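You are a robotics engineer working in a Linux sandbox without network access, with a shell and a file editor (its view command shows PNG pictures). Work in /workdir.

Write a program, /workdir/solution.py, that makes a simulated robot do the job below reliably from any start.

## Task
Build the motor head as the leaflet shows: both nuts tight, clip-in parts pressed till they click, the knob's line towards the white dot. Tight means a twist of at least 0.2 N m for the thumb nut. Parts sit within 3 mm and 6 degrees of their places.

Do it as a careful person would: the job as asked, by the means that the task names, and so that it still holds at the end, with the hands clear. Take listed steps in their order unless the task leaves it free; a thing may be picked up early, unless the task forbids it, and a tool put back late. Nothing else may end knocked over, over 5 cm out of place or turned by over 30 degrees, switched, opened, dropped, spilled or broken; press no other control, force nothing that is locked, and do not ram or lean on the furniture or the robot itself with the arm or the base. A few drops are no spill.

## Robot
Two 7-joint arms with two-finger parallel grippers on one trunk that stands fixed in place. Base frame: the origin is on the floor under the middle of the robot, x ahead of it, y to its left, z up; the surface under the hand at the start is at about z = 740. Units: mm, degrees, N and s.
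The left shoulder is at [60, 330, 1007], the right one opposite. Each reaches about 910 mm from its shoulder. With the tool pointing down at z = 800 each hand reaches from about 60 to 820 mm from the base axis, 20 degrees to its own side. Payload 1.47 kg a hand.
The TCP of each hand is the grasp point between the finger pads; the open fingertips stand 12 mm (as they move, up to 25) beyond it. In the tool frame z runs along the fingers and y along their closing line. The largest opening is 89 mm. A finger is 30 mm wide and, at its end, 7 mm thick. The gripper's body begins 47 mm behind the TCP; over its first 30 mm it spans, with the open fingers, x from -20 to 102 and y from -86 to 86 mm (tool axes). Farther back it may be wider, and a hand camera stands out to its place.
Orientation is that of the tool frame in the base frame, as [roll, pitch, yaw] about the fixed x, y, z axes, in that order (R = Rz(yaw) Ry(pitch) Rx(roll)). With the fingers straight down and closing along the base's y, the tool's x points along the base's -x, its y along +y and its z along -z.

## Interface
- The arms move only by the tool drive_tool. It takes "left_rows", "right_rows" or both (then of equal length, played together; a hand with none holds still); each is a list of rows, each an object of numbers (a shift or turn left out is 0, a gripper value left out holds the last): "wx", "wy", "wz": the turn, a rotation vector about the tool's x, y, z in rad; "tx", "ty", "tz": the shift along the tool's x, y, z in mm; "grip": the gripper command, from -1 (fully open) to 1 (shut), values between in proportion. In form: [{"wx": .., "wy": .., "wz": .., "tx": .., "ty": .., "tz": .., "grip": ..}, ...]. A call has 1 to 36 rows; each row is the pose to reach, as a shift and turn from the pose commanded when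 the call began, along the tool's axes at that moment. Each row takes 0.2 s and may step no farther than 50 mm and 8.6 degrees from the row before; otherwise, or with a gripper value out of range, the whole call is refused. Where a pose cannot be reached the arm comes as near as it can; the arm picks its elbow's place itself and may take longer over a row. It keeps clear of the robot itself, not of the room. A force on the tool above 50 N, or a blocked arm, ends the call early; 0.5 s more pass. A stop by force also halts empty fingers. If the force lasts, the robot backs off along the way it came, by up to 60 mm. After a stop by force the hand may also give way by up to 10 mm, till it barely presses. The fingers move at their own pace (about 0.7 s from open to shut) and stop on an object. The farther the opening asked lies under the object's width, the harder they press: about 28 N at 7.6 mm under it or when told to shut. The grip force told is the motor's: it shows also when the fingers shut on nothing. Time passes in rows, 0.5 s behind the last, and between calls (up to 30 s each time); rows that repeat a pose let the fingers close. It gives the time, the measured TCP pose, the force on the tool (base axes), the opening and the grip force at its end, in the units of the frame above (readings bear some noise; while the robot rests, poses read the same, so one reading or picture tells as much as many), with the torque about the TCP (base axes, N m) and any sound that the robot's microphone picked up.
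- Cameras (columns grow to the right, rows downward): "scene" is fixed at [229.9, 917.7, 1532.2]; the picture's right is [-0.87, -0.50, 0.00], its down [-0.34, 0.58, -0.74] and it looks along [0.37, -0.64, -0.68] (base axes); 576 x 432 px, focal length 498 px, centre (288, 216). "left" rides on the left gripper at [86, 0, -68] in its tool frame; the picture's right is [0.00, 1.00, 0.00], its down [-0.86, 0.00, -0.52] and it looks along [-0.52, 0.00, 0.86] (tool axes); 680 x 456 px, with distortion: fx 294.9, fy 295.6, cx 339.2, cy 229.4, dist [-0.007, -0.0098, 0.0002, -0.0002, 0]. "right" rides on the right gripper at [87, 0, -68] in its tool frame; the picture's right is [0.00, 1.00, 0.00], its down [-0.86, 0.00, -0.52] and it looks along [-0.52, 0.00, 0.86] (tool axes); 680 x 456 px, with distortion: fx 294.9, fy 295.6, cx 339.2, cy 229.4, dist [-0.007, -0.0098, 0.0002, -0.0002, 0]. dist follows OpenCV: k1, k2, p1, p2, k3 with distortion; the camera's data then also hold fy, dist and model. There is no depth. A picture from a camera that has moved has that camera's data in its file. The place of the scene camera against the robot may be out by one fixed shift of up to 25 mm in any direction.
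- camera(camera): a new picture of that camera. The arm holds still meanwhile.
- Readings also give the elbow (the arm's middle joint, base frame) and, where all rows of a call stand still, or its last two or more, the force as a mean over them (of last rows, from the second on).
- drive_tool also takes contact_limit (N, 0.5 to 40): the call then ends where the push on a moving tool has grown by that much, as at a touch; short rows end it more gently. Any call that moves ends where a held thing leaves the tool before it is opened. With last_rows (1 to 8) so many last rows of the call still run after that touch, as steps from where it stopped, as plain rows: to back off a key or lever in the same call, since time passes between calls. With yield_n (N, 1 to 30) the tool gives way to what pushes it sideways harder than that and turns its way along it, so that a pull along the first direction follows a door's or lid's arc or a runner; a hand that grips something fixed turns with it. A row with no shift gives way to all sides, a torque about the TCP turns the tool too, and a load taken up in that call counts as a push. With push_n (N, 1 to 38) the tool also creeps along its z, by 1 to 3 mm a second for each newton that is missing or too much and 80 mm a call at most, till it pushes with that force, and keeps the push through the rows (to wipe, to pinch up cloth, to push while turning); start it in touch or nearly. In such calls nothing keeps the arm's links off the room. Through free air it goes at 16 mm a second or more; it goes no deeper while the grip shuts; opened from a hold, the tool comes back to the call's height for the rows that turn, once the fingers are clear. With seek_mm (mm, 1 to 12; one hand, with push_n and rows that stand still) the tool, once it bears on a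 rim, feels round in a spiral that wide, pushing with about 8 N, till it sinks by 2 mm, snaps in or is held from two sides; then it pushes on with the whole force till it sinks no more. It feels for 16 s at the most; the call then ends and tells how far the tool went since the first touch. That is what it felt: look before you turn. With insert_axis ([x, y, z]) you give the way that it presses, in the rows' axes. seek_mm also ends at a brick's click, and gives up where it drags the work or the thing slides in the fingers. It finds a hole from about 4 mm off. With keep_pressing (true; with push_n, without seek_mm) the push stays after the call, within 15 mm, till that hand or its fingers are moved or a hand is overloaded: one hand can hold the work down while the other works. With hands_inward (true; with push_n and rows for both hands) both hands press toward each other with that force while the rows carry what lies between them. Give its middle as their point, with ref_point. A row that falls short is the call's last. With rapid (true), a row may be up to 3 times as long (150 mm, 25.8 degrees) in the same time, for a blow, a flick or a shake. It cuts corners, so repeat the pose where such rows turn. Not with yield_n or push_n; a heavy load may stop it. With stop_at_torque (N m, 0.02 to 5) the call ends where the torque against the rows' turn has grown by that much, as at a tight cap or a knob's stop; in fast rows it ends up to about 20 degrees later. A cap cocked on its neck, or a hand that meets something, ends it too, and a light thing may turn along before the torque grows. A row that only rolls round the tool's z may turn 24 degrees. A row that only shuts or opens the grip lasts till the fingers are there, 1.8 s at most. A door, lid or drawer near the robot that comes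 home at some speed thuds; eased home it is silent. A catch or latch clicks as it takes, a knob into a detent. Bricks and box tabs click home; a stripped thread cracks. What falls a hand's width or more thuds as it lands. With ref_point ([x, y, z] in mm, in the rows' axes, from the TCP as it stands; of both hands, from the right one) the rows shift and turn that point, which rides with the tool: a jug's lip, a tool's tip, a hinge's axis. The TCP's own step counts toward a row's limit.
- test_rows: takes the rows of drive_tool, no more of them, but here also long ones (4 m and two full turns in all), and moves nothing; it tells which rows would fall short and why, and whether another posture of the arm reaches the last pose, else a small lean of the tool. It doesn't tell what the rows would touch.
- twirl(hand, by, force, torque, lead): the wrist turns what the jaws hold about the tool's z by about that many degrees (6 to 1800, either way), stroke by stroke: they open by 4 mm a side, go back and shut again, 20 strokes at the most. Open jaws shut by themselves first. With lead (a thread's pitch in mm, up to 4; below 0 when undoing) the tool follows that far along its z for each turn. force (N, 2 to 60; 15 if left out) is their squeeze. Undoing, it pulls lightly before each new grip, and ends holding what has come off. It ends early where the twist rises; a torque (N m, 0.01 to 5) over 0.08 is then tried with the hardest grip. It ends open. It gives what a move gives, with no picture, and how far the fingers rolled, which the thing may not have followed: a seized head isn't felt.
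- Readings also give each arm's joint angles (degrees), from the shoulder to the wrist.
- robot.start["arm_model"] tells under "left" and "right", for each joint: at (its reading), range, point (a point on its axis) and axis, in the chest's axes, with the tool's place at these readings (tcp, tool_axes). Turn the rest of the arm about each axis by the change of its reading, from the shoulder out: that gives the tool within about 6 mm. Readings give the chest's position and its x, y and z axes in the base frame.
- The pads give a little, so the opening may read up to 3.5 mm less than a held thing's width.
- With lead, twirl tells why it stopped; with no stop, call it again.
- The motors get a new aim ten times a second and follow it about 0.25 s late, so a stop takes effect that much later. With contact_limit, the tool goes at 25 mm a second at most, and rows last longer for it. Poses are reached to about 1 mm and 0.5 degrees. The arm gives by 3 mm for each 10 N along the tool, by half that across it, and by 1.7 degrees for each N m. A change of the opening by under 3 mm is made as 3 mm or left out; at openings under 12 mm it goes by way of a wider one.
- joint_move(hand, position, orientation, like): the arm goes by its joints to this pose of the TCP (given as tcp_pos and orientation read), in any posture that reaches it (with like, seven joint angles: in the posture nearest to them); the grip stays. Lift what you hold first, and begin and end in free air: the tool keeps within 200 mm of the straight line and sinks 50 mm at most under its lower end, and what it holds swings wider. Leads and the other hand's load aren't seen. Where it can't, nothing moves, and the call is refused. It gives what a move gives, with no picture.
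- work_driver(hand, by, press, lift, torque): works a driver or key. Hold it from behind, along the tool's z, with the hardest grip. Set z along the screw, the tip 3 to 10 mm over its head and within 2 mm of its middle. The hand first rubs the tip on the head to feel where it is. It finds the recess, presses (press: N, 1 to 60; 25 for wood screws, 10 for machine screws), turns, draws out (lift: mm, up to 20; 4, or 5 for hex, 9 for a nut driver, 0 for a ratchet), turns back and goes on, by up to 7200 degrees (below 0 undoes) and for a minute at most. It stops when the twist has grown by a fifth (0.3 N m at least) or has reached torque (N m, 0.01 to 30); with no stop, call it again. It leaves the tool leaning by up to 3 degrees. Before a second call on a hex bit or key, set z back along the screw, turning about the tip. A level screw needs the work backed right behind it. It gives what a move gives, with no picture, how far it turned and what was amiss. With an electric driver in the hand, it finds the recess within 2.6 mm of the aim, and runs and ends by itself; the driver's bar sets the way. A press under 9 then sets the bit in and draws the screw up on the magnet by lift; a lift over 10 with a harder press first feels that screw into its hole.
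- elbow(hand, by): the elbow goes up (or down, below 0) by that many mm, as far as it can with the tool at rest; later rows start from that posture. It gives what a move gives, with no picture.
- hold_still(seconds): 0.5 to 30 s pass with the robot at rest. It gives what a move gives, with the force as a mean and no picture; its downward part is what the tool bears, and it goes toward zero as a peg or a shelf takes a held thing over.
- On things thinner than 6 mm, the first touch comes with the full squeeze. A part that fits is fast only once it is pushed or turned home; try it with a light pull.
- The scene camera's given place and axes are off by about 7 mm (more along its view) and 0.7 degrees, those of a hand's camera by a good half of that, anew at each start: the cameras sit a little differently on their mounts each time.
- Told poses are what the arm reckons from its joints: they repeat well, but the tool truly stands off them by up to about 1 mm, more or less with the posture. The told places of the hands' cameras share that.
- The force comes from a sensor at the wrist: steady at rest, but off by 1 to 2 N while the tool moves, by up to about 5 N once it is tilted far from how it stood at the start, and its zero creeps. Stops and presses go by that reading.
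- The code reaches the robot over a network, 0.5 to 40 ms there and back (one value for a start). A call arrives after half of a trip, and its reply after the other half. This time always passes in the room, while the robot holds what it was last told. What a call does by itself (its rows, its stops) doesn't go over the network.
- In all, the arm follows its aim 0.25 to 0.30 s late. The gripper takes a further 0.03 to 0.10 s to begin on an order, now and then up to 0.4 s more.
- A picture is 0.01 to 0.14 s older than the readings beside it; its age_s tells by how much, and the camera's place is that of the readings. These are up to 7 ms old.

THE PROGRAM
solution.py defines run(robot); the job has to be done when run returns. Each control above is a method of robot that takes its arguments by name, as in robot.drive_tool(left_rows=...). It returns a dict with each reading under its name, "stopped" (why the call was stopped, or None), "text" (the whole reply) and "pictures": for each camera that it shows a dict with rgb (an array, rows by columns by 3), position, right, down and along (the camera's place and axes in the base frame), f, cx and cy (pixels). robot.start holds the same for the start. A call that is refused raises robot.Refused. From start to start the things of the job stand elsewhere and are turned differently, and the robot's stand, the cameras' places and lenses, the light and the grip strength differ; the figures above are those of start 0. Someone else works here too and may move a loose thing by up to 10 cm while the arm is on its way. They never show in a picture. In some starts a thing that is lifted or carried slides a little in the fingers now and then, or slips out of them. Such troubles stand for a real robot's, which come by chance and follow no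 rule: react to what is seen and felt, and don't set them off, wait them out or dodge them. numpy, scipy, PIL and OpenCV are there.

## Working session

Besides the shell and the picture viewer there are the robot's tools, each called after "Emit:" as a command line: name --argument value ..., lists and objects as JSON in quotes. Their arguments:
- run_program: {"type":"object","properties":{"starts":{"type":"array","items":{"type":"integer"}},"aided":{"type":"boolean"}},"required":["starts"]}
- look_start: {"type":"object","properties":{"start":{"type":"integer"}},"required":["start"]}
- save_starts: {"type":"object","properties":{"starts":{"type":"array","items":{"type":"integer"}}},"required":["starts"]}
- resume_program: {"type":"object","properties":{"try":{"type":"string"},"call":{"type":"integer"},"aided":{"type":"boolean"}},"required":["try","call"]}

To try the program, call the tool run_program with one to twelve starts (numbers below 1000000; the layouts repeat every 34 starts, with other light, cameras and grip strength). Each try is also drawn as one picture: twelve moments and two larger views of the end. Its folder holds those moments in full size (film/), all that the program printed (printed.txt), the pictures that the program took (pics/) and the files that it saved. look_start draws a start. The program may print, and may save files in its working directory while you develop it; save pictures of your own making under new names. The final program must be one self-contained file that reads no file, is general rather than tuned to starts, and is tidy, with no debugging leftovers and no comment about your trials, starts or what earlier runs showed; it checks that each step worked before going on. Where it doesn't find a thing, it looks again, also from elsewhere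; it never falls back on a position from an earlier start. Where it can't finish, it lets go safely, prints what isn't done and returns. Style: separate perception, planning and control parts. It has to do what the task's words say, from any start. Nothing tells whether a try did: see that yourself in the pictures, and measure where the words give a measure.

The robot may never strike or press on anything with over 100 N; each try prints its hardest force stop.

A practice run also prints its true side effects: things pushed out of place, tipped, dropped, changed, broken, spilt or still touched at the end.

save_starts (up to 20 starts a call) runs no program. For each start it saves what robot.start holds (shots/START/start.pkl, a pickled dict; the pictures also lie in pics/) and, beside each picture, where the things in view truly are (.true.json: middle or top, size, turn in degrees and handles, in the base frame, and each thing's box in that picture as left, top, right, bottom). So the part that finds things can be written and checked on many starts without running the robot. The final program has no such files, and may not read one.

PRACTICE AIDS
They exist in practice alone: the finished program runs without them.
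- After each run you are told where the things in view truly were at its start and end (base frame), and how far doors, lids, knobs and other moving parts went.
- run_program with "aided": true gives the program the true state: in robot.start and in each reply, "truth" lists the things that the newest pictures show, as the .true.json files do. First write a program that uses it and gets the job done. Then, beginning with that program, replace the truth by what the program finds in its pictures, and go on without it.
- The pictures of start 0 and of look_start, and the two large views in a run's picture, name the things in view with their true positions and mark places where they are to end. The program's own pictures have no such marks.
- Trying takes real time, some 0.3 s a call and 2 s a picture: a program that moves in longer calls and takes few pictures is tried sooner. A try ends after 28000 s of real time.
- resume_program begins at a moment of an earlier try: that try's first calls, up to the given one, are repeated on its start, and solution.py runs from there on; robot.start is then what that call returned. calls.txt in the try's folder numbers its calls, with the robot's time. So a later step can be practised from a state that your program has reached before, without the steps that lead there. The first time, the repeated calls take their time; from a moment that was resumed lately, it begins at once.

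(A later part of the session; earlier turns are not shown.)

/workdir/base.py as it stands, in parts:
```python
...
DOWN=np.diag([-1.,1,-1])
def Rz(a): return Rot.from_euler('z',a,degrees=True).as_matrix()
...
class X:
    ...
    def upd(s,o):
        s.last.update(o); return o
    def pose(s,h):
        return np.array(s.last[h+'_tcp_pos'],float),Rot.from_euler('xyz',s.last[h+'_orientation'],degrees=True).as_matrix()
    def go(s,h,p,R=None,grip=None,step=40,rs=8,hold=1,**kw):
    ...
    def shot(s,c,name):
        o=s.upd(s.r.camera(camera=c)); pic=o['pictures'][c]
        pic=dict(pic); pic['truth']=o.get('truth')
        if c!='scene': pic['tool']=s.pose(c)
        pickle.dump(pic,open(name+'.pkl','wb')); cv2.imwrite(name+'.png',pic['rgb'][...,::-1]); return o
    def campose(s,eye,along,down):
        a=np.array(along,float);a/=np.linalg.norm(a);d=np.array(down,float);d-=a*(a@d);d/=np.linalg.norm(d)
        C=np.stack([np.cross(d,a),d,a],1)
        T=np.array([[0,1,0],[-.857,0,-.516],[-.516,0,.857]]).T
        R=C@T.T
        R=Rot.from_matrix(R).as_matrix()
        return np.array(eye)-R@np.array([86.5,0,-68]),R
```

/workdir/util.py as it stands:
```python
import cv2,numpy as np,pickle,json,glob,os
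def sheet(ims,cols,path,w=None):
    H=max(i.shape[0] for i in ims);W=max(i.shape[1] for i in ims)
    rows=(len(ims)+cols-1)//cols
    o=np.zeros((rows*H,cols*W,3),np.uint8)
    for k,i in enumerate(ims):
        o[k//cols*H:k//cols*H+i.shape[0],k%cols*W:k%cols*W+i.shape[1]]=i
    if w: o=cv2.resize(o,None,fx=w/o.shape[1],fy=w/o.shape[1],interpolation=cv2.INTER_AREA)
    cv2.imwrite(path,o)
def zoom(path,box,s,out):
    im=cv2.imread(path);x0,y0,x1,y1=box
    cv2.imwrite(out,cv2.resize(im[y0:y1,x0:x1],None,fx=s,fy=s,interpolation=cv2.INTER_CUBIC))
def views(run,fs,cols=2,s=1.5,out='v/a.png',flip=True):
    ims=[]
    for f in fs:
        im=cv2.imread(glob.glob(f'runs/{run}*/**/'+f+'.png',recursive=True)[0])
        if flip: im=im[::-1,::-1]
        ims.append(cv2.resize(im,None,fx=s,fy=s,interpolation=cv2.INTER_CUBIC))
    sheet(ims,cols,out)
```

View /workdir/v/s0.png

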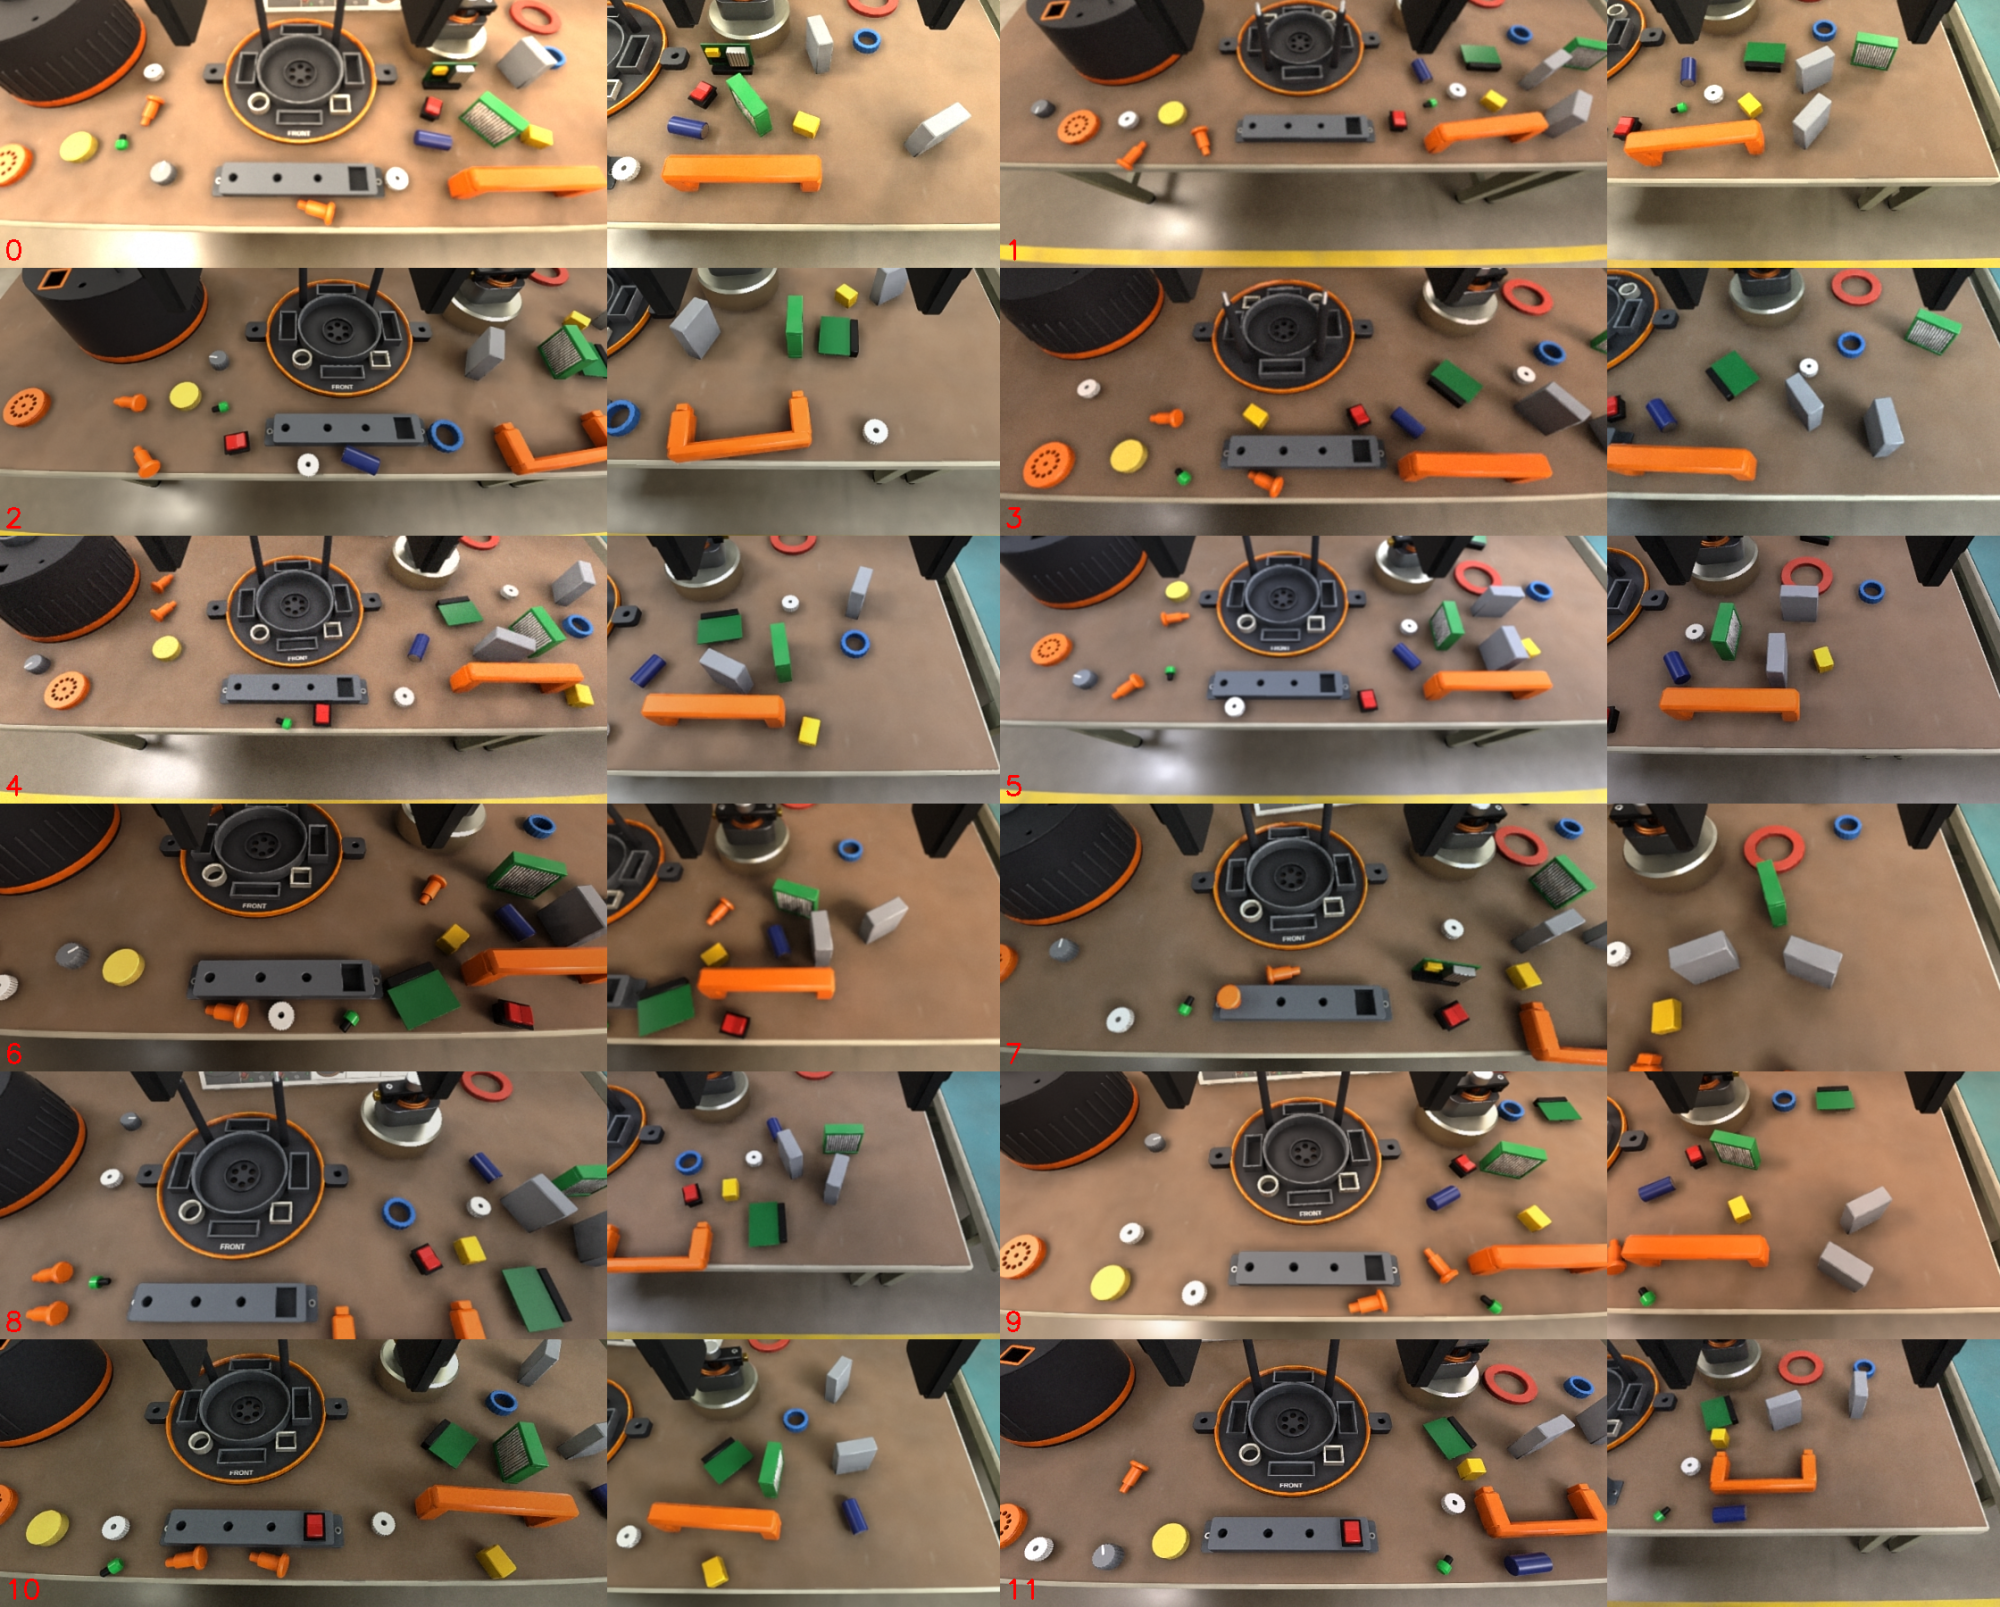

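View /workdir/v/s1.png

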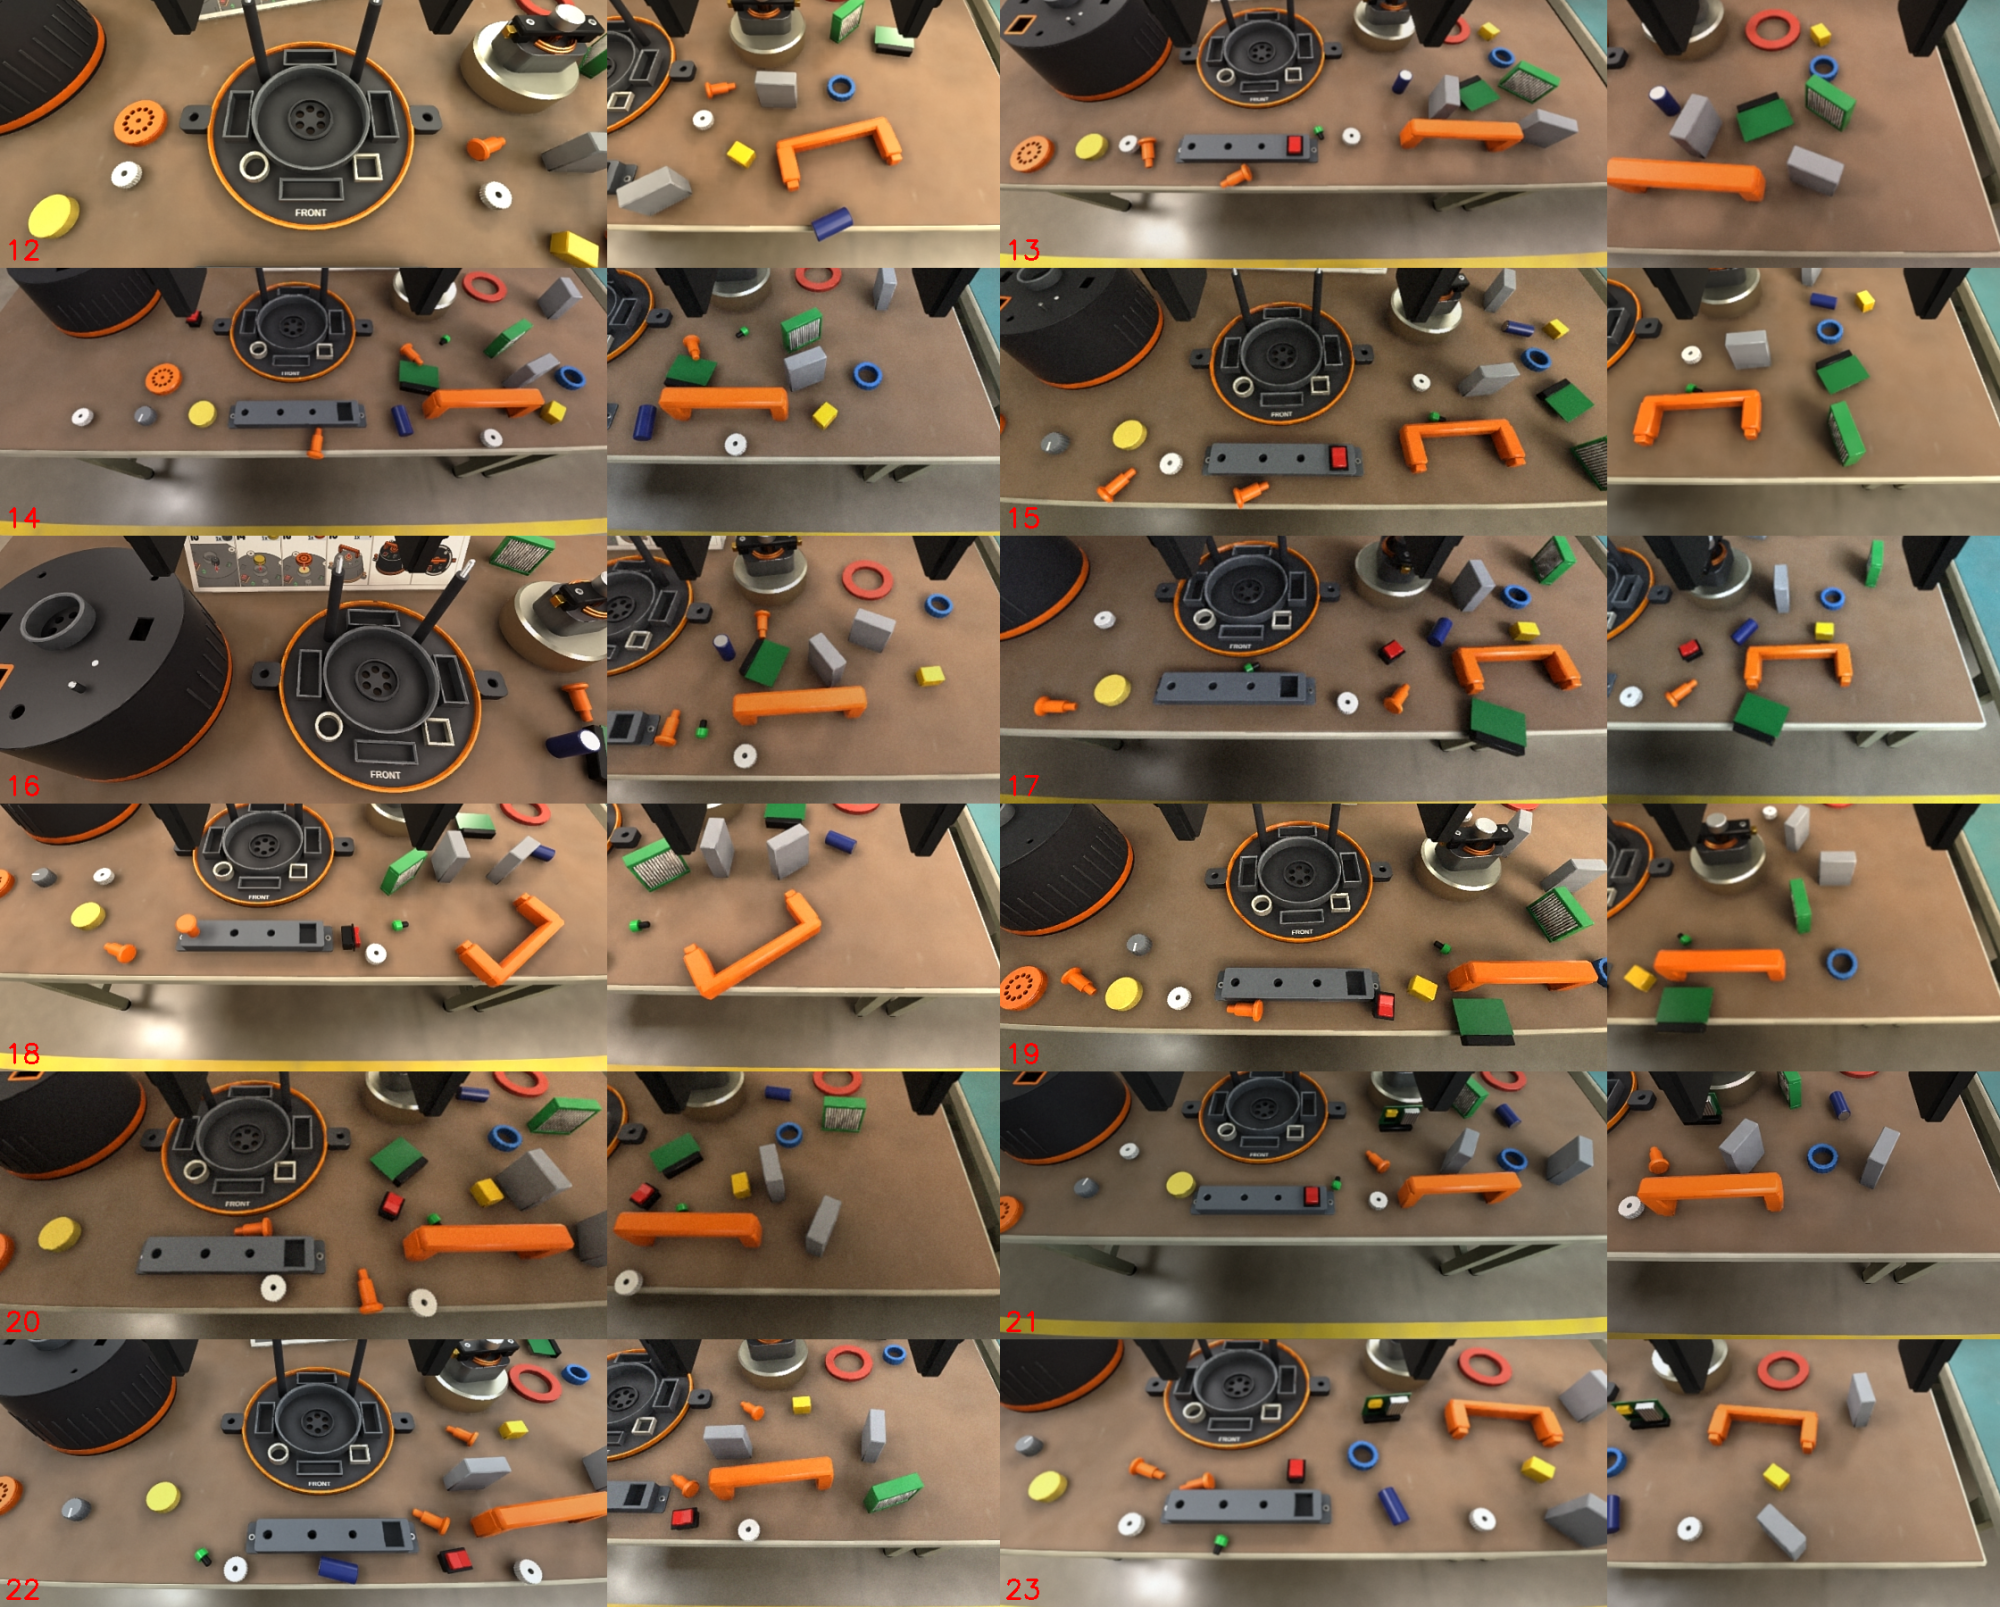

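View /workdir/v/s2.png

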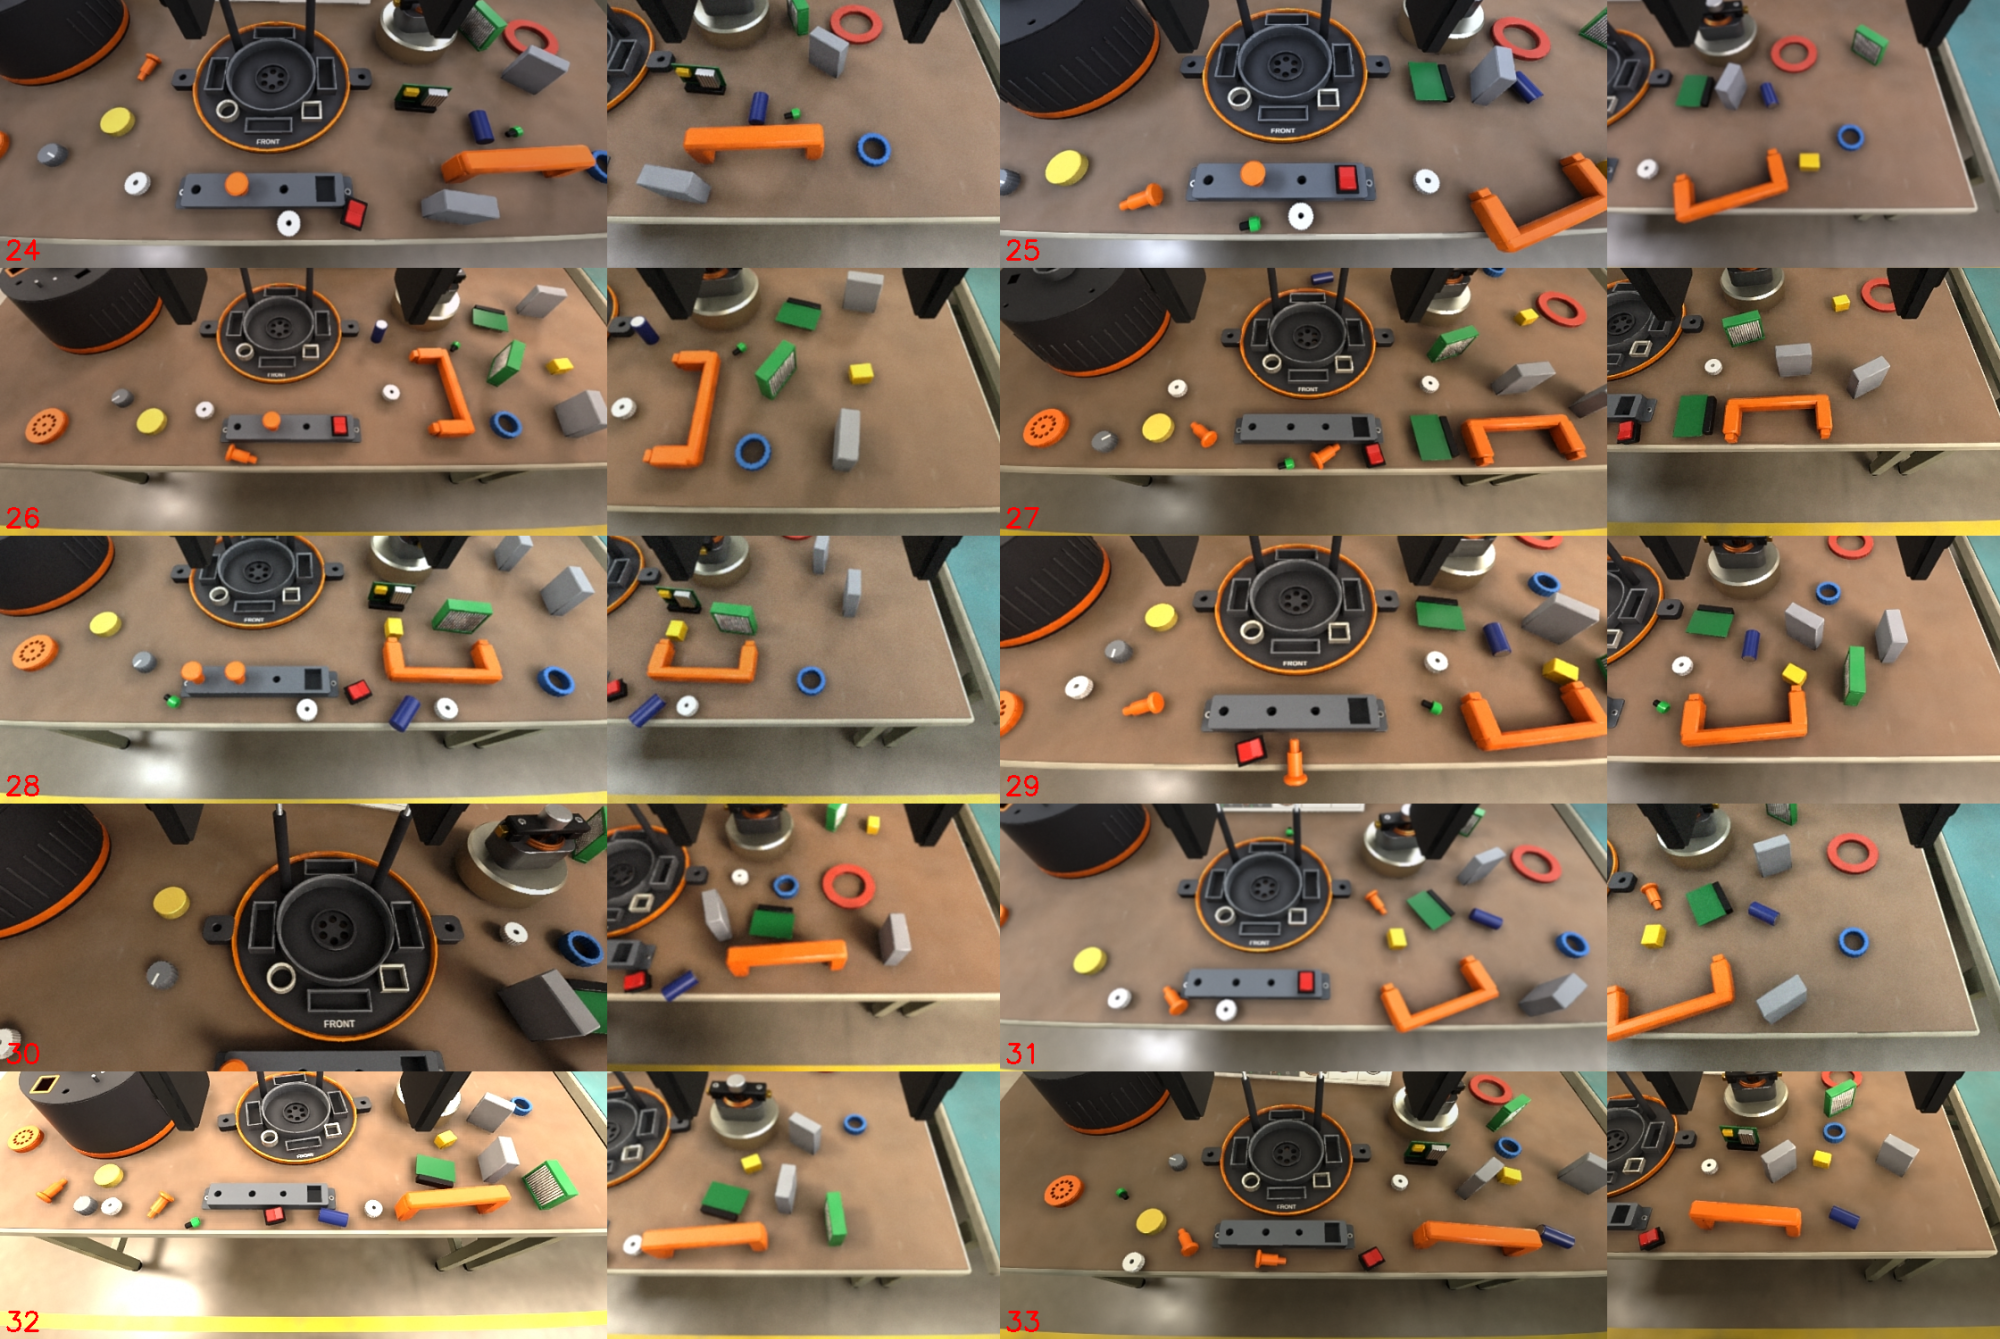

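```bash
cd /workdir
cat > kin.py <<'E'
import numpy as np,pickle
from scipy.spatial.transform import Rotation as Rot
np.set_printoptions(precision=3,suppress=True,linewidth=160)
for s in (0,9):
  d=pickle.load(open(f'shots/{s}/start.pkl','rb'))
  for h in('left','right'):
    m=d['arm_model'][h];P=np.array(m['point']);A=np.array(m['axis']);q=np.radians(m['at']);t=np.array(m['tcp']);R=np.array(m['tool_axes']).T
    for i in range(6,-1,-1):
        Q=Rot.from_rotvec(-A[i]*q[i]).as_matrix()
        P[i+1:]=(P[i+1:]-P[i])@Q.T+P[i];A[i+1:]=A[i+1:]@Q.T;t=Q@(t-P[i])+P[i];R=Q@R
    print(h);print(np.hstack([P,A]));print(t);print(R)
for s in range(6):
  d=pickle.load(open(f'shots/{s}/start.pkl','rb'))
  for h in('left','right'):
    R=Rot.from_euler('xyz',d[h+'_orientation'],degrees=True).as_matrix();p=d['pictures'][h]
    print(s,h,R.T@(p['position']-np.array(d[h+'_tcp_pos'])),R.T@p['along'],R.T@p['right'],p['f'],p['cx'],p['cy'])
E
python3 kin.py
```

```text
left
[[ 60.    330.      0.      0.      0.     -1.   ]
 [ 60.    330.      0.      0.      1.      0.   ]
 [ 60.009 329.971 292.977  -0.     -0.     -1.   ]
 [112.534 329.997 293.01    0.      1.      0.   ]
 [ 35.037 329.961 635.554   0.      0.     -1.   ]
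 [ 35.037 329.961 635.554   0.      1.      0.   ]
 [-40.894 329.992 732.524  -0.      0.     -1.   ]]
[-40.934 330.001 882.324]
[[-1. -0.  0.]
 [ 0. -1. -0.]
 [ 0. -0.  1.]]
right
[[  60.    -330.       0.       0.       0.       1.   ]
 [  60.    -330.       0.      -0.       1.       0.   ]
 [  60.05  -330.012  293.008   -0.       0.       1.   ]
 [ 112.528 -330.047  292.952    0.       1.      -0.   ]
 [  34.989 -329.958  635.383    0.       0.       1.   ]
 [  34.989 -329.958  635.383   -0.       1.      -0.   ]
 [ -41.062 -329.985  732.396    0.       0.       1.   ]]
[ -41.073 -329.892  882.196]
[[-1.  0.  0.]
 [-0. -1.  0.]
 [ 0.  0.  1.]]
left
[[ 60.    330.      0.      0.      0.     -1.   ]
 [ 60.    330.      0.      0.      1.      0.   ]
 [ 60.059 329.996 292.964  -0.     -0.     -1.   ]
 [112.561 330.022 292.947   0.      1.      0.   ]
 [ 35.016 330.017 635.415   0.      0.     -1.   ]
 [ 35.016 330.017 635.415   0.      1.      0.   ]
 [-40.999 330.011 732.46    0.      0.     -1.   ]]
[-41.01  329.998 882.26 ]
[[-1. -0. -0.]
 [ 0. -1. -0.]
 [-0. -0.  1.]]
right
[[  60.    -330.       0.       0.       0.       1.   ]
 [  60.    -330.       0.      -0.       1.       0.   ]
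 [  60.007 -330.033  293.047   -0.       0.       1.   ]
 [ 112.507 -330.026  293.028   -0.       1.      -0.   ]
 [  35.019 -329.989  635.503   -0.      -0.       1.   ]
 [  35.019 -329.989  635.503   -0.       1.       0.   ]
 [ -41.023 -330.051  732.556   -0.      -0.       1.   ]]
[ -41.025 -330.122  882.357]
[[-1. -0. -0.]
 [ 0. -1. -0.]
 [-0. -0.  1.]]
0 left [ 86.9  -0.7 -66.7] [-0.515  0.     0.857] [-0.001  1.    -0.001] 294.9 339.2 229.4
0 right [ 86.601  -0.549 -68.7  ] [-0.517 -0.     0.856] [-0.  1.  0.] 294.9 339.2 229.4
1 left [ 86.9  -0.4 -66.7] [-0.518 -0.     0.855] [-0.001  1.    -0.   ] 294.9 339.2 229.4
1 right [ 86.6  -0.6 -68.9] [-0.518 -0.     0.855] [-0.  1.  0.] 294.9 339.2 229.4
2 left [ 87.1  -0.6 -66.8] [-0.518 -0.     0.856] [0.001 1.    0.   ] 294.9 339.2 229.4
2 right [ 86.6  -1.  -68.8] [-0.517 -0.     0.856] [-0.001  1.    -0.001] 294.9 339.2 229.4
3 left [ 86.785  -0.565 -66.751] [-0.516 -0.     0.857] [0.001 1.    0.001] 294.9 339.2 229.4
3 right [ 86.9  -0.7 -68.7] [-0.517 -0.     0.856] [0.001 1.    0.001] 294.9 339.2 229.4
4 left [ 86.885  -0.748 -66.652] [-0.517  0.001  0.856] [ 0.     1.    -0.001] 294.9 339.2 229.4
4 right [ 86.601  -0.869 -68.699] [-0.517 -0.     0.856] [-0.002  1.    -0.001] 294.9 339.2 229.4
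5 left [ 86.884  -0.517 -66.751] [-0.516  0.001  0.856] [ 0.001  1.    -0.001] 294.9 339.2 229.4
5 right [ 86.679  -0.871 -68.55 ] [-0.517  0.001  0.856] [0.002 1.    0.   ] 294.9 339.2 229.4
```

```bash
cd /workdir; cat >> base.py <<'E'
def vrot(axis,a):
    c,s=np.cos(a),np.sin(a);M=np.zeros(np.shape(a)+(3,3));i,j,k={'z':(0,1,2),'y':(2,0,1)}[axis]
    M[...,i,i]=c;M[...,j,j]=c;M[...,j,i]=s;M[...,i,j]=-s;M[...,k,k]=1;return M
LIM=np.array([[-175,175],[-116,118],[-175,175],[-3,181],[-175,175],[-95,178],[-175,175.]])
def ik(h,p,R):
    sg=1 if h=='right' else -1;S=np.array([60,-330.*sg,1007]);a=np.array([52.5,0,293]);b=np.array([-77.5,0,342.5])
    q7=np.radians(np.arange(-172,173,2.));R6=R@np.diag([-1,-1,1.])@vrot('z',-q7)
    W=p-S-R6@np.array([-76,0,246.8]);d2=(W**2).sum(1);la,lb=np.linalg.norm(a),np.linalg.norm(b)
    with np.errstate(invalid='ignore'):
        q4=np.arccos((d2-la*la-lb*lb)/(2*la*lb))+np.arctan2(a[0],a[2])-np.arctan2(b[0],b[2])
        c=vrot('y',-q4)@a+b;v=np.einsum('nji,nj->ni',R6,W);out=[];el=[]
        for s6 in(1,-1):
            q6=np.arctan2(-v[:,0],v[:,2])+s6*np.arccos(c[:,2]/np.hypot(v[:,0],v[:,2]))
            R5=R6@vrot('y',-q6);w=np.einsum('nji,nj->ni',R5,W);q5=np.arctan2(c[:,1],c[:,0])-np.arctan2(w[:,1],w[:,0])
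            R3=R5@vrot('z',-q5)@vrot('y',-q4)
            for s2 in(1,-1):
                q2=s2*np.arccos(np.clip(R3[:,2,2],-1,1));q1=np.arctan2(s2*R3[:,1,2],s2*R3[:,0,2]);q3=np.arctan2(s2*R3[:,2,1],-s2*R3[:,2,0])
                out.append(np.stack([sg*q1,q2,sg*q3,q4,sg*q5,q6,sg*q7],1));el.append(S+R3@a)
    Q=(np.degrees(np.concatenate(out))+180)%360-180;E=np.concatenate(el)
    m=np.minimum(Q-LIM[:,0],LIM[:,1]-Q).min(1);ok=(m>3)&(Q[:,3]>32)
    Q,E,m=Q[ok],E[ok],m[ok]
    if not len(Q): return None
    cost=np.maximum(0,30-m)*3-(E[:,2]-1007)*.3+np.abs(Q[:,[0,2,4]]).sum(1)*.15
    return Q[cost.argmin()]
def jm(x,h,p,R):
    q=ik(h,np.array(p,float),R)
    if q is None: print('no ik',h,p); return None
    t=time.time()
    try: o=x.upd(x.r.joint_move(hand=h,position=[float(v) for v in p],orientation=Rot.from_matrix(R).as_euler('xyz',degrees=True).tolist(),like=q.tolist()))
    except x.r.Refused as e: print('refused',h,p,e); return None
    print('jm',h,np.round(p),'err',x.pose(h)[0]-p,o['stopped'],'q',q.round(),'dq',(np.array(o[h+'_joint angles'])-q).round(),'t',o['time'],round(time.time()-t,2))
    return o
def view(x,h,name,c,dist,tilt=0,az=0,roll=0,safe=None):
    al=Rz(az)@np.array([np.sin(np.radians(tilt)),0,-np.cos(np.radians(tilt))])
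    dn=Rz(az)@np.array([np.cos(np.radians(tilt)),0,np.sin(np.radians(tilt))])
    dn=Rot.from_rotvec(al*np.radians(roll)).apply(dn)
    p,R=x.campose(np.array(c)-al*dist,al,dn)
    if ik(h,p,R) is None: print('no ik',name); return
    if safe and p[2]<safe:
        up=np.array([p[0],p[1],safe])
        if jm(x,h,up,R) is None: return
        x.go(h,p,R,hold=2)
    elif jm(x,h,p,R) is None: return
    t=time.time();x.shot(h,name);print(name,'shot',round(time.time()-t,2))
    if safe and p[2]<safe: x.go(h,up,R)
E
cat base.py > solution.py; cat >> solution.py <<'E'
def run(robot):
    import os
    x=X(robot); print(os.cpu_count(),os.getcwd(),time.time())
    t=time.time();a=np.random.rand(600,600);[a@a for _ in range(20)];print('cpu',time.time()-t)
    def things(): return {t['name']:np.array(t['centre']) for t in robot.start['truth']}
    T=things();D=T['head deck'].copy();D[2]=755;C=T['head cover'].copy();C[2]=880
    jm(x,'right',[400,-450,1050],DOWN)
    k=0
    for c,dist,tilt,az in [(D,290,5,0),(D,300,31,0),(D,290,31,-60),(D,290,31,60),(D,280,20,-120),(D,280,45,-90),(D,260,55,0),(D,260,50,45),(D,260,50,-45),(D,280,31,120),(D,280,25,180),
         (D+[-80,0,0],170,31,0),(D+[-60,60,0],160,40,-30),(D+[-60,-60,0],160,40,20),(D+[0,0,120],200,60,0),(D+[-190,0,0],180,10,0),(D+[-190,0,0],180,35,60),(D+[-190,0,0],180,35,180),(D+[-190,0,0],180,35,-70)]:
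        view(x,'left',f'd{k}',c,dist,tilt,az,safe=950);k+=1
    k=0
    for c,dist,tilt,az in [(C,190,10,0),(C,190,31,0),(C,190,31,60),(C,190,31,-60),(C,190,31,120),(C,190,31,-120),(C,180,55,0),(C,180,55,60),(C+[-40,0,-50],250,65,0),(C+[-40,0,-50],250,65,40)]:
        view(x,'left',f'c{k}',c,dist,tilt,az,safe=950);k+=1
    # gripper seen by the other hand
    jm(x,'left',[430,350,1050],DOWN)
    for j,yaw in enumerate((0,90)):
        jm(x,'right',[470,-150,1000],Rz(yaw)@DOWN)
        for i,(zc,dist) in enumerate(((1020,190),(1150,380))):
            al=np.array([0,-1.,0]);p,R=x.campose(np.array([470,-150,zc])-al*(dist+(50 if yaw==0 else 0)),al,[0,0,-1])
            if jm(x,'left',p,R) is None: continue
            for g in ((-1,0,.55,1) if i==0 else (-1,)):
                o=x.go('right',*x.pose('right'),grip=g,hold=6)
                o=x.shot('left',f'g{j}{i}_{g}');pickle.dump((x.pose('right'),o['right_grip_width']),open(f'g{j}{i}_{g}_other.pkl','wb'))
                if j==0 and i==0: x.shot('right',f'own{g}')
    print(time.time())
E
```

```text
(no output)
```

Emit:
run_program --starts '[2]' --aided true

```text
start 2: the program ran to its end; ended at 162 s after 90 calls; force stops 0; side effects: none; picture: runs/006_start2/film.png
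truly, at the start (base frame, mm): head deck middle [656.0, 230.0, 818.0], turned -90.0 degrees; motor gasket middle [827.0, -218.0, 745.0], turned 112.0 degrees; built motor middle [718.0, -28.0, 796.0], turned -84.0 degrees; motor mount middle [473.0, 93.0, 747.0], turned -50.0 degrees; exhaust filter middle [598.0, -124.0, 770.0], turned 180.0 degrees; head cover middle [712.0, 591.0, 814.0], turned -83.0 degrees; air filter pad middle [532.0, 467.0, 747.0], turned -159.0 degrees; silencer block middle [592.0, 11.0, 773.0], turned 68.0 degrees; silencer block middle [690.0, -272.0, 773.0], turned -148.0 degrees; cord post middle [521.0, 550.0, 749.0], turned 82.0 degrees; cord post middle [440.0, 501.0, 749.0], turned 47.0 degrees; speed board middle [598.0, -187.0, 748.0], turned 175.0 degrees; round capacitor middle [440.0, 215.0, 751.0], turned 24.0 degrees; square relay middle [678.0, -204.0, 751.0], turned -123.0 degrees; thumb nut middle [433.0, 283.0, 749.0], turned -90.0 degrees; thumb nut middle [455.0, -221.0, 749.0], turned -79.0 degrees
truly, at the end (base frame, mm): head deck middle [656.0, 230.0, 818.0], turned -90.0 degrees; motor gasket middle [827.0, -218.0, 745.0], turned 112.0 degrees; built motor middle [718.0, -28.0, 796.0], turned -84.0 degrees; motor mount middle [473.0, 93.0, 747.0], turned -50.0 degrees; exhaust filter middle [598.0, -124.0, 770.0], turned 180.0 degrees; head cover middle [712.0, 591.0, 814.0], turned -83.0 degrees; air filter pad middle [532.0, 467.0, 747.0], turned -159.0 degrees; silencer block middle [592.0, 11.0, 773.0], turned 68.0 degrees; silencer block middle [690.0, -272.0, 773.0], turned -148.0 degrees; cord post middle [521.0, 550.0, 749.0], turned 82.0 degrees; cord post middle [440.0, 501.0, 749.0], turned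 47.0 degrees; speed board middle [598.0, -187.0, 748.0], turned 175.0 degrees; round capacitor middle [440.0, 215.0, 751.0], turned 24.0 degrees; square relay middle [678.0, -204.0, 751.0], turned -123.0 degrees; thumb nut middle [433.0, 283.0, 749.0], turned -90.0 degrees; thumb nut middle [455.0, -221.0, 749.0], turned -79.0 degrees
o left [478.27 230.   950.  ] err [0.83 0.2  0.6 ] 0.3 None F [-0.2, 0.1, 0.1] w 88.8 [-0.5, -3.4, 13.3, 122.8, 1.5, 64.4, 12.1]
jm left [462. 242. 950.] err [-0.4   0.17  0.5 ] None q [  7. -11.   3. 133.   5.  57. 118.] dq [-3. -0.  3.  0.  0.  0. -0.] t 117.5 1.84
go left [461.8  241.53 840.56] err [ 0.2  -0.53 -0.66] 0.18 None F [-0.1, 0.0, 0.0] w 88.8 [4.7, -0.4, 6.5, 141.2, 6.0, 37.3, 116.4]
d18 shot 0.87
go left [461.8  241.53 950.  ] err [-0.4  -0.13  0.4 ] 0.27 None F [0.1, 0.0, 0.0] w 88.8 [4.3, -11.6, 6.1, 132.6, 5.8, 57.0, 117.2]
no ik c0
no ik c1
no ik c2
no ik c3
no ik c4
no ik c5
jm left [671. 591. 956.] err [0.09 0.7  0.09] None q [-25.  24.  -1.  95.  16.  40. 144.] dq [ 1.  0. -2. -0.  1.  1. -1.] t 122.0 0.88
c6 shot 1.11
jm left [692. 556. 956.] err [0.2  0.13 0.09] None q [  -4.   28.  -14.   88.  -13.   48. -128.] dq [-2. -0.  3. -0. -2.  0.  1.] t 128.2 3.14
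c7 shot 0.96
jm left [555. 591. 950.] err [-0.25  0.   -0.1 ] None q [-27.   3.  -3. 127.  41.  26. 116.] dq [ 7.  0. -7.  0.  2.  0. -1.] t 133.7 2.7
go left [555.15 591.   927.55] err [-0.35  0.1  -0.25] 0.48 None F [0.0, 0.2, 0.2] w 88.8 [-20.2, 5.7, -9.6, 127.3, 45.6, 23.4, 111.8]
c8 shot 0.73
go left [555.15 591.   950.  ] err [0.45 0.1  0.7 ] 0.11 None F [0.2, -0.1, 0.0] w 88.8 [-20.1, 3.4, -10.4, 126.3, 41.5, 26.2, 115.9]
jm left [582. 516. 950.] err [ 0.11 -0.09 -0.2 ] None q [  -7.    2.  -12.  130.  -36.   20. -128.] dq [-10.   0.  10.  -0.  -1.   0.   1.] t 141.3 2.64
go left [582.49 515.89 927.55] err [-0.49  0.31 -0.25] 0.49 None F [-0.1, -0.2, 0.3] w 88.8 [-17.6, 4.0, -2.1, 130.8, -39.7, 17.0, -124.1]
c9 shot 0.75
go left [582.49 515.89 950.  ] err [-0.29 -0.59  1.1 ] 0.52 None F [0.2, 0.1, 0.2] w 88.8 [-17.5, 1.4, -1.4, 130.2, -36.4, 19.6, -127.8]
jm left [ 430  350 1050] err [-0.4 -0.5 -0.4] None q [-76. -43.  52. 122.  33.  88. 146.] dq [ 2.  2. -1.  0. -1. -1.  1.] t 149.6 2.85
jm right [ 470 -150 1000] err [0.  0.1 0.2] None q [  97.  -16.  -67.  117.  -15.   70. -144.] dq [-3.  1.  2.  0.  2. -0. -1.] t 156.0 3.11
refused left [470.   -12.87 980.97] it found no way there; nothing moved
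refused left [ 470.    177.13 1110.97] it found no way there; nothing moved
jm right [ 470 -150 1000] err [ 0.4 -0.2  0. ] None q [  3.  -6.  20. 117.   2.  68. 112.] dq [ 5.  0. -5.  0. -1. -0.  0.] t 161.7 2.58
refused left [470.   -62.87 980.97] it found no way there; nothing moved
refused left [ 470.    127.13 1110.97] it found no way there; nothing moved
1798863517.5238285
```

```bash
cd /workdir; cut -c1-170 runs/006*/printed.txt | grep -v '^go' | head -90
```

```text
2 /workdir/runs/006_start2 1798863409.7916586
cpu 0.15777301788330078
jm right [ 400 -450 1050] err [-0.2  0.4 -0.1] None q [-65. -30.  36. 125.  17.  80. 144.] dq [ 0. -0. -0.  0. -0. -0.  0.] t 6.7 3.19
no ik d0
jm left [588. 230. 950.] err [0.47 0.6  0.  ] None q [ -49.   34.   74.  101.  -34.   72. -146.] dq [ 0. -1. -1.  0.  1. -1. -1.] t 9.8 1.84
d1 shot 0.73
jm left [625. 284. 950.] err [-0.04  0.31  0.5 ] None q [ -0.  19.   6.  95.  -2.  66. 126.] dq [-0.  0.  0. -0. -0.  0.  0.] t 18.0 3.16
d2 shot 0.76
jm left [625. 176. 950.] err [ 0.16  0.09 -0.6 ] None q [  13.   23.    3.   89.   -1.   68. -104.] dq [-2.  0.  3. -0. -1.  0.  1.] t 25.4 2.64
d3 shot 0.74
jm left [668. 251. 950.] err [ 0.05  0.1  -0.5 ] None q [ 10.  26.   1.  87. -12.  64.  76.] dq [ 2.  0. -2. -0.  1. -0. -1.] t 31.8 2.27
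d4 shot 0.7
jm left [656. 328. 950.] err [ 0.   -0.35 -0.6 ] None q [-5. 26.  0. 86. 15. 70. 80.] dq [ 2. -0. -3.  0.  1.  0. -1.] t 35.2 0.68
d5 shot 1.0
jm left [550. 230. 950.] err [ 0.02 -0.5  -0.1 ] None q [  74.  -13.  -60.  135.  -31.   32. -144.] dq [-3.  1.  3.  0.  2. -1. -1.] t 42.9 2.87
d6 shot 0.83
jm left [589. 163. 950.] err [ 0.47  0.27 -0.5 ] None q [  26.   12.   -2.  108.  -21.   55. -100.] dq [-1.  0.  1. -0. -0.  0.  0.] t 47.4 1.04
d7 shot 1.11
jm left [589. 297. 950.] err [-0.43  0.33  0.  ] None q [ -4.   4.   3. 120.  19.  44. 122.] dq [ 11.  -0. -11.   0.   1.  -0.  -1.] t 55.0 2.76
d8 shot 0.81
jm left [685. 180. 950.] err [ 0.01 -0.37 -0.4 ] None q [ 12.  36.   2.  69.  -1.  75. -46.] dq [-1.  0.  2.  0. -1. -0.  1.] t 61.6 2.05
d9 shot 0.8
jm left [695. 230. 950.] err [ 0.32  0.2  -0.1 ] None q [ 9. 30.  1. 80. -2. 64. 10.] dq [ 0.  0. -0. -0.  0.  0. -0.] t 65.6 1.0
d10 shot 0.9
jm left [575. 230. 950.] err [-0.08  0.1  -0.2 ] None q [ -52.   32.   76.  104.  -33.   71. -146.] dq [ 1. -1. -1. -0.  1. -0. -1.] t 71.5 2.07
d11 shot 0.84
jm left [590. 293. 950.] err [ 0.41 -0.21 -0.2 ] None q [ 30.   8. -29. 114.  10.  52. 146.] dq [-2. -0.  2.  0. -0. -0.  0.] t 80.9 3.42
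d12 shot 0.75
jm left [590. 168. 950.] err [ 0.31 -0.57 -0.1 ] None q [  12.   12.    7.  107.   -9.   54. -136.] dq [ 1.  0. -1. -0.  0.  0. -0.] t 90.5 3.74
d13 shot 0.89
jm left [591. 230. 957.] err [ 0.4  -0.2  -0.06] None q [  95.   -8.  -83.  130.  -32.   25. -144.] dq [-0.  1.  0.  0.  1. -0. -1.] t 96.3 1.69
d14 shot 0.96
jm left [491. 230. 950.] err [-0.34  0.2  -0.2 ] None q [ -51.   36.   78.  101.  -24.   91. -146.] dq [ 0. -1. -1.  0.  1. -0. -0.] t 100.8 2.77
d15 shot 0.98
jm left [460. 219. 950.] err [-0.47 -0.18 -0.4 ] None q [   7.  -10.   10.  131.   -2.   58. -102.] dq [-0. -0.  1.  0.  0. -0.  0.] t 105.8 1.25
d16 shot 0.87
jm left [478. 230. 950.] err [ 0.03  0.1  -0.2 ] None q [  3.  -4.  10. 123.   2.  64.  12.] dq [-3. -0.  3.  0.  0. -0. -0.] t 111.8 1.85
d17 shot 0.78
jm left [462. 242. 950.] err [-0.4   0.17  0.5 ] None q [  7. -11.   3. 133.   5.  57. 118.] dq [-3. -0.  3.  0.  0.  0. -0.] t 117.5 1.84
d18 shot 0.87
no ik c0
no ik c1
no ik c2
no ik c3
no ik c4
no ik c5
jm left [671. 591. 956.] err [0.09 0.7  0.09] None q [-25.  24.  -1.  95.  16.  40. 144.] dq [ 1.  0. -2. -0.  1.  1. -1.] t 122.0 0.88
c6 shot 1.11
jm left [692. 556. 956.] err [0.2  0.13 0.09] None q [  -4.   28.  -14.   88.  -13.   48. -128.] dq [-2. -0.  3. -0. -2.  0.  1.] t 128.2 3.14
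c7 shot 0.96
jm left [555. 591. 950.] err [-0.25  0.   -0.1 ] None q [-27.   3.  -3. 127.  41.  26. 116.] dq [ 7.  0. -7.  0.  2.  0. -1.] t 133.7 2.7
c8 shot 0.73
jm left [582. 516. 950.] err [ 0.11 -0.09 -0.2 ] None q [  -7.    2.  -12.  130.  -36.   20. -128.] dq [-10.   0.  10.  -0.  -1.   0.   1.] t 141.3 2.64
c9 shot 0.75
jm left [ 430  350 1050] err [-0.4 -0.5 -0.4] None q [-76. -43.  52. 122.  33.  88. 146.] dq [ 2.  2. -1.  0. -1. -1.  1.] t 149.6 2.85
jm right [ 470 -150 1000] err [0.  0.1 0.2] None q [  97.  -16.  -67.  117.  -15.   70. -144.] dq [-3.  1.  2.  0.  2. -0. -1.] t 156.0 3.11
refused left [470.   -12.87 980.97] it found no way there; nothing moved
refused left [ 470.    177.13 1110.97] it found no way there; nothing moved
jm right [ 470 -150 1000] err [ 0.4 -0.2  0. ] None q [  3.  -6.  20. 117.   2.  68. 112.] dq [ 5.  0. -5.  0. -1. -0.  0.] t 161.7 2.58
refused left [470.   -62.87 980.97] it found no way there; nothing moved
refused left [ 470.    127.13 1110.97] it found no way there; nothing moved
1798863517.5238285
```

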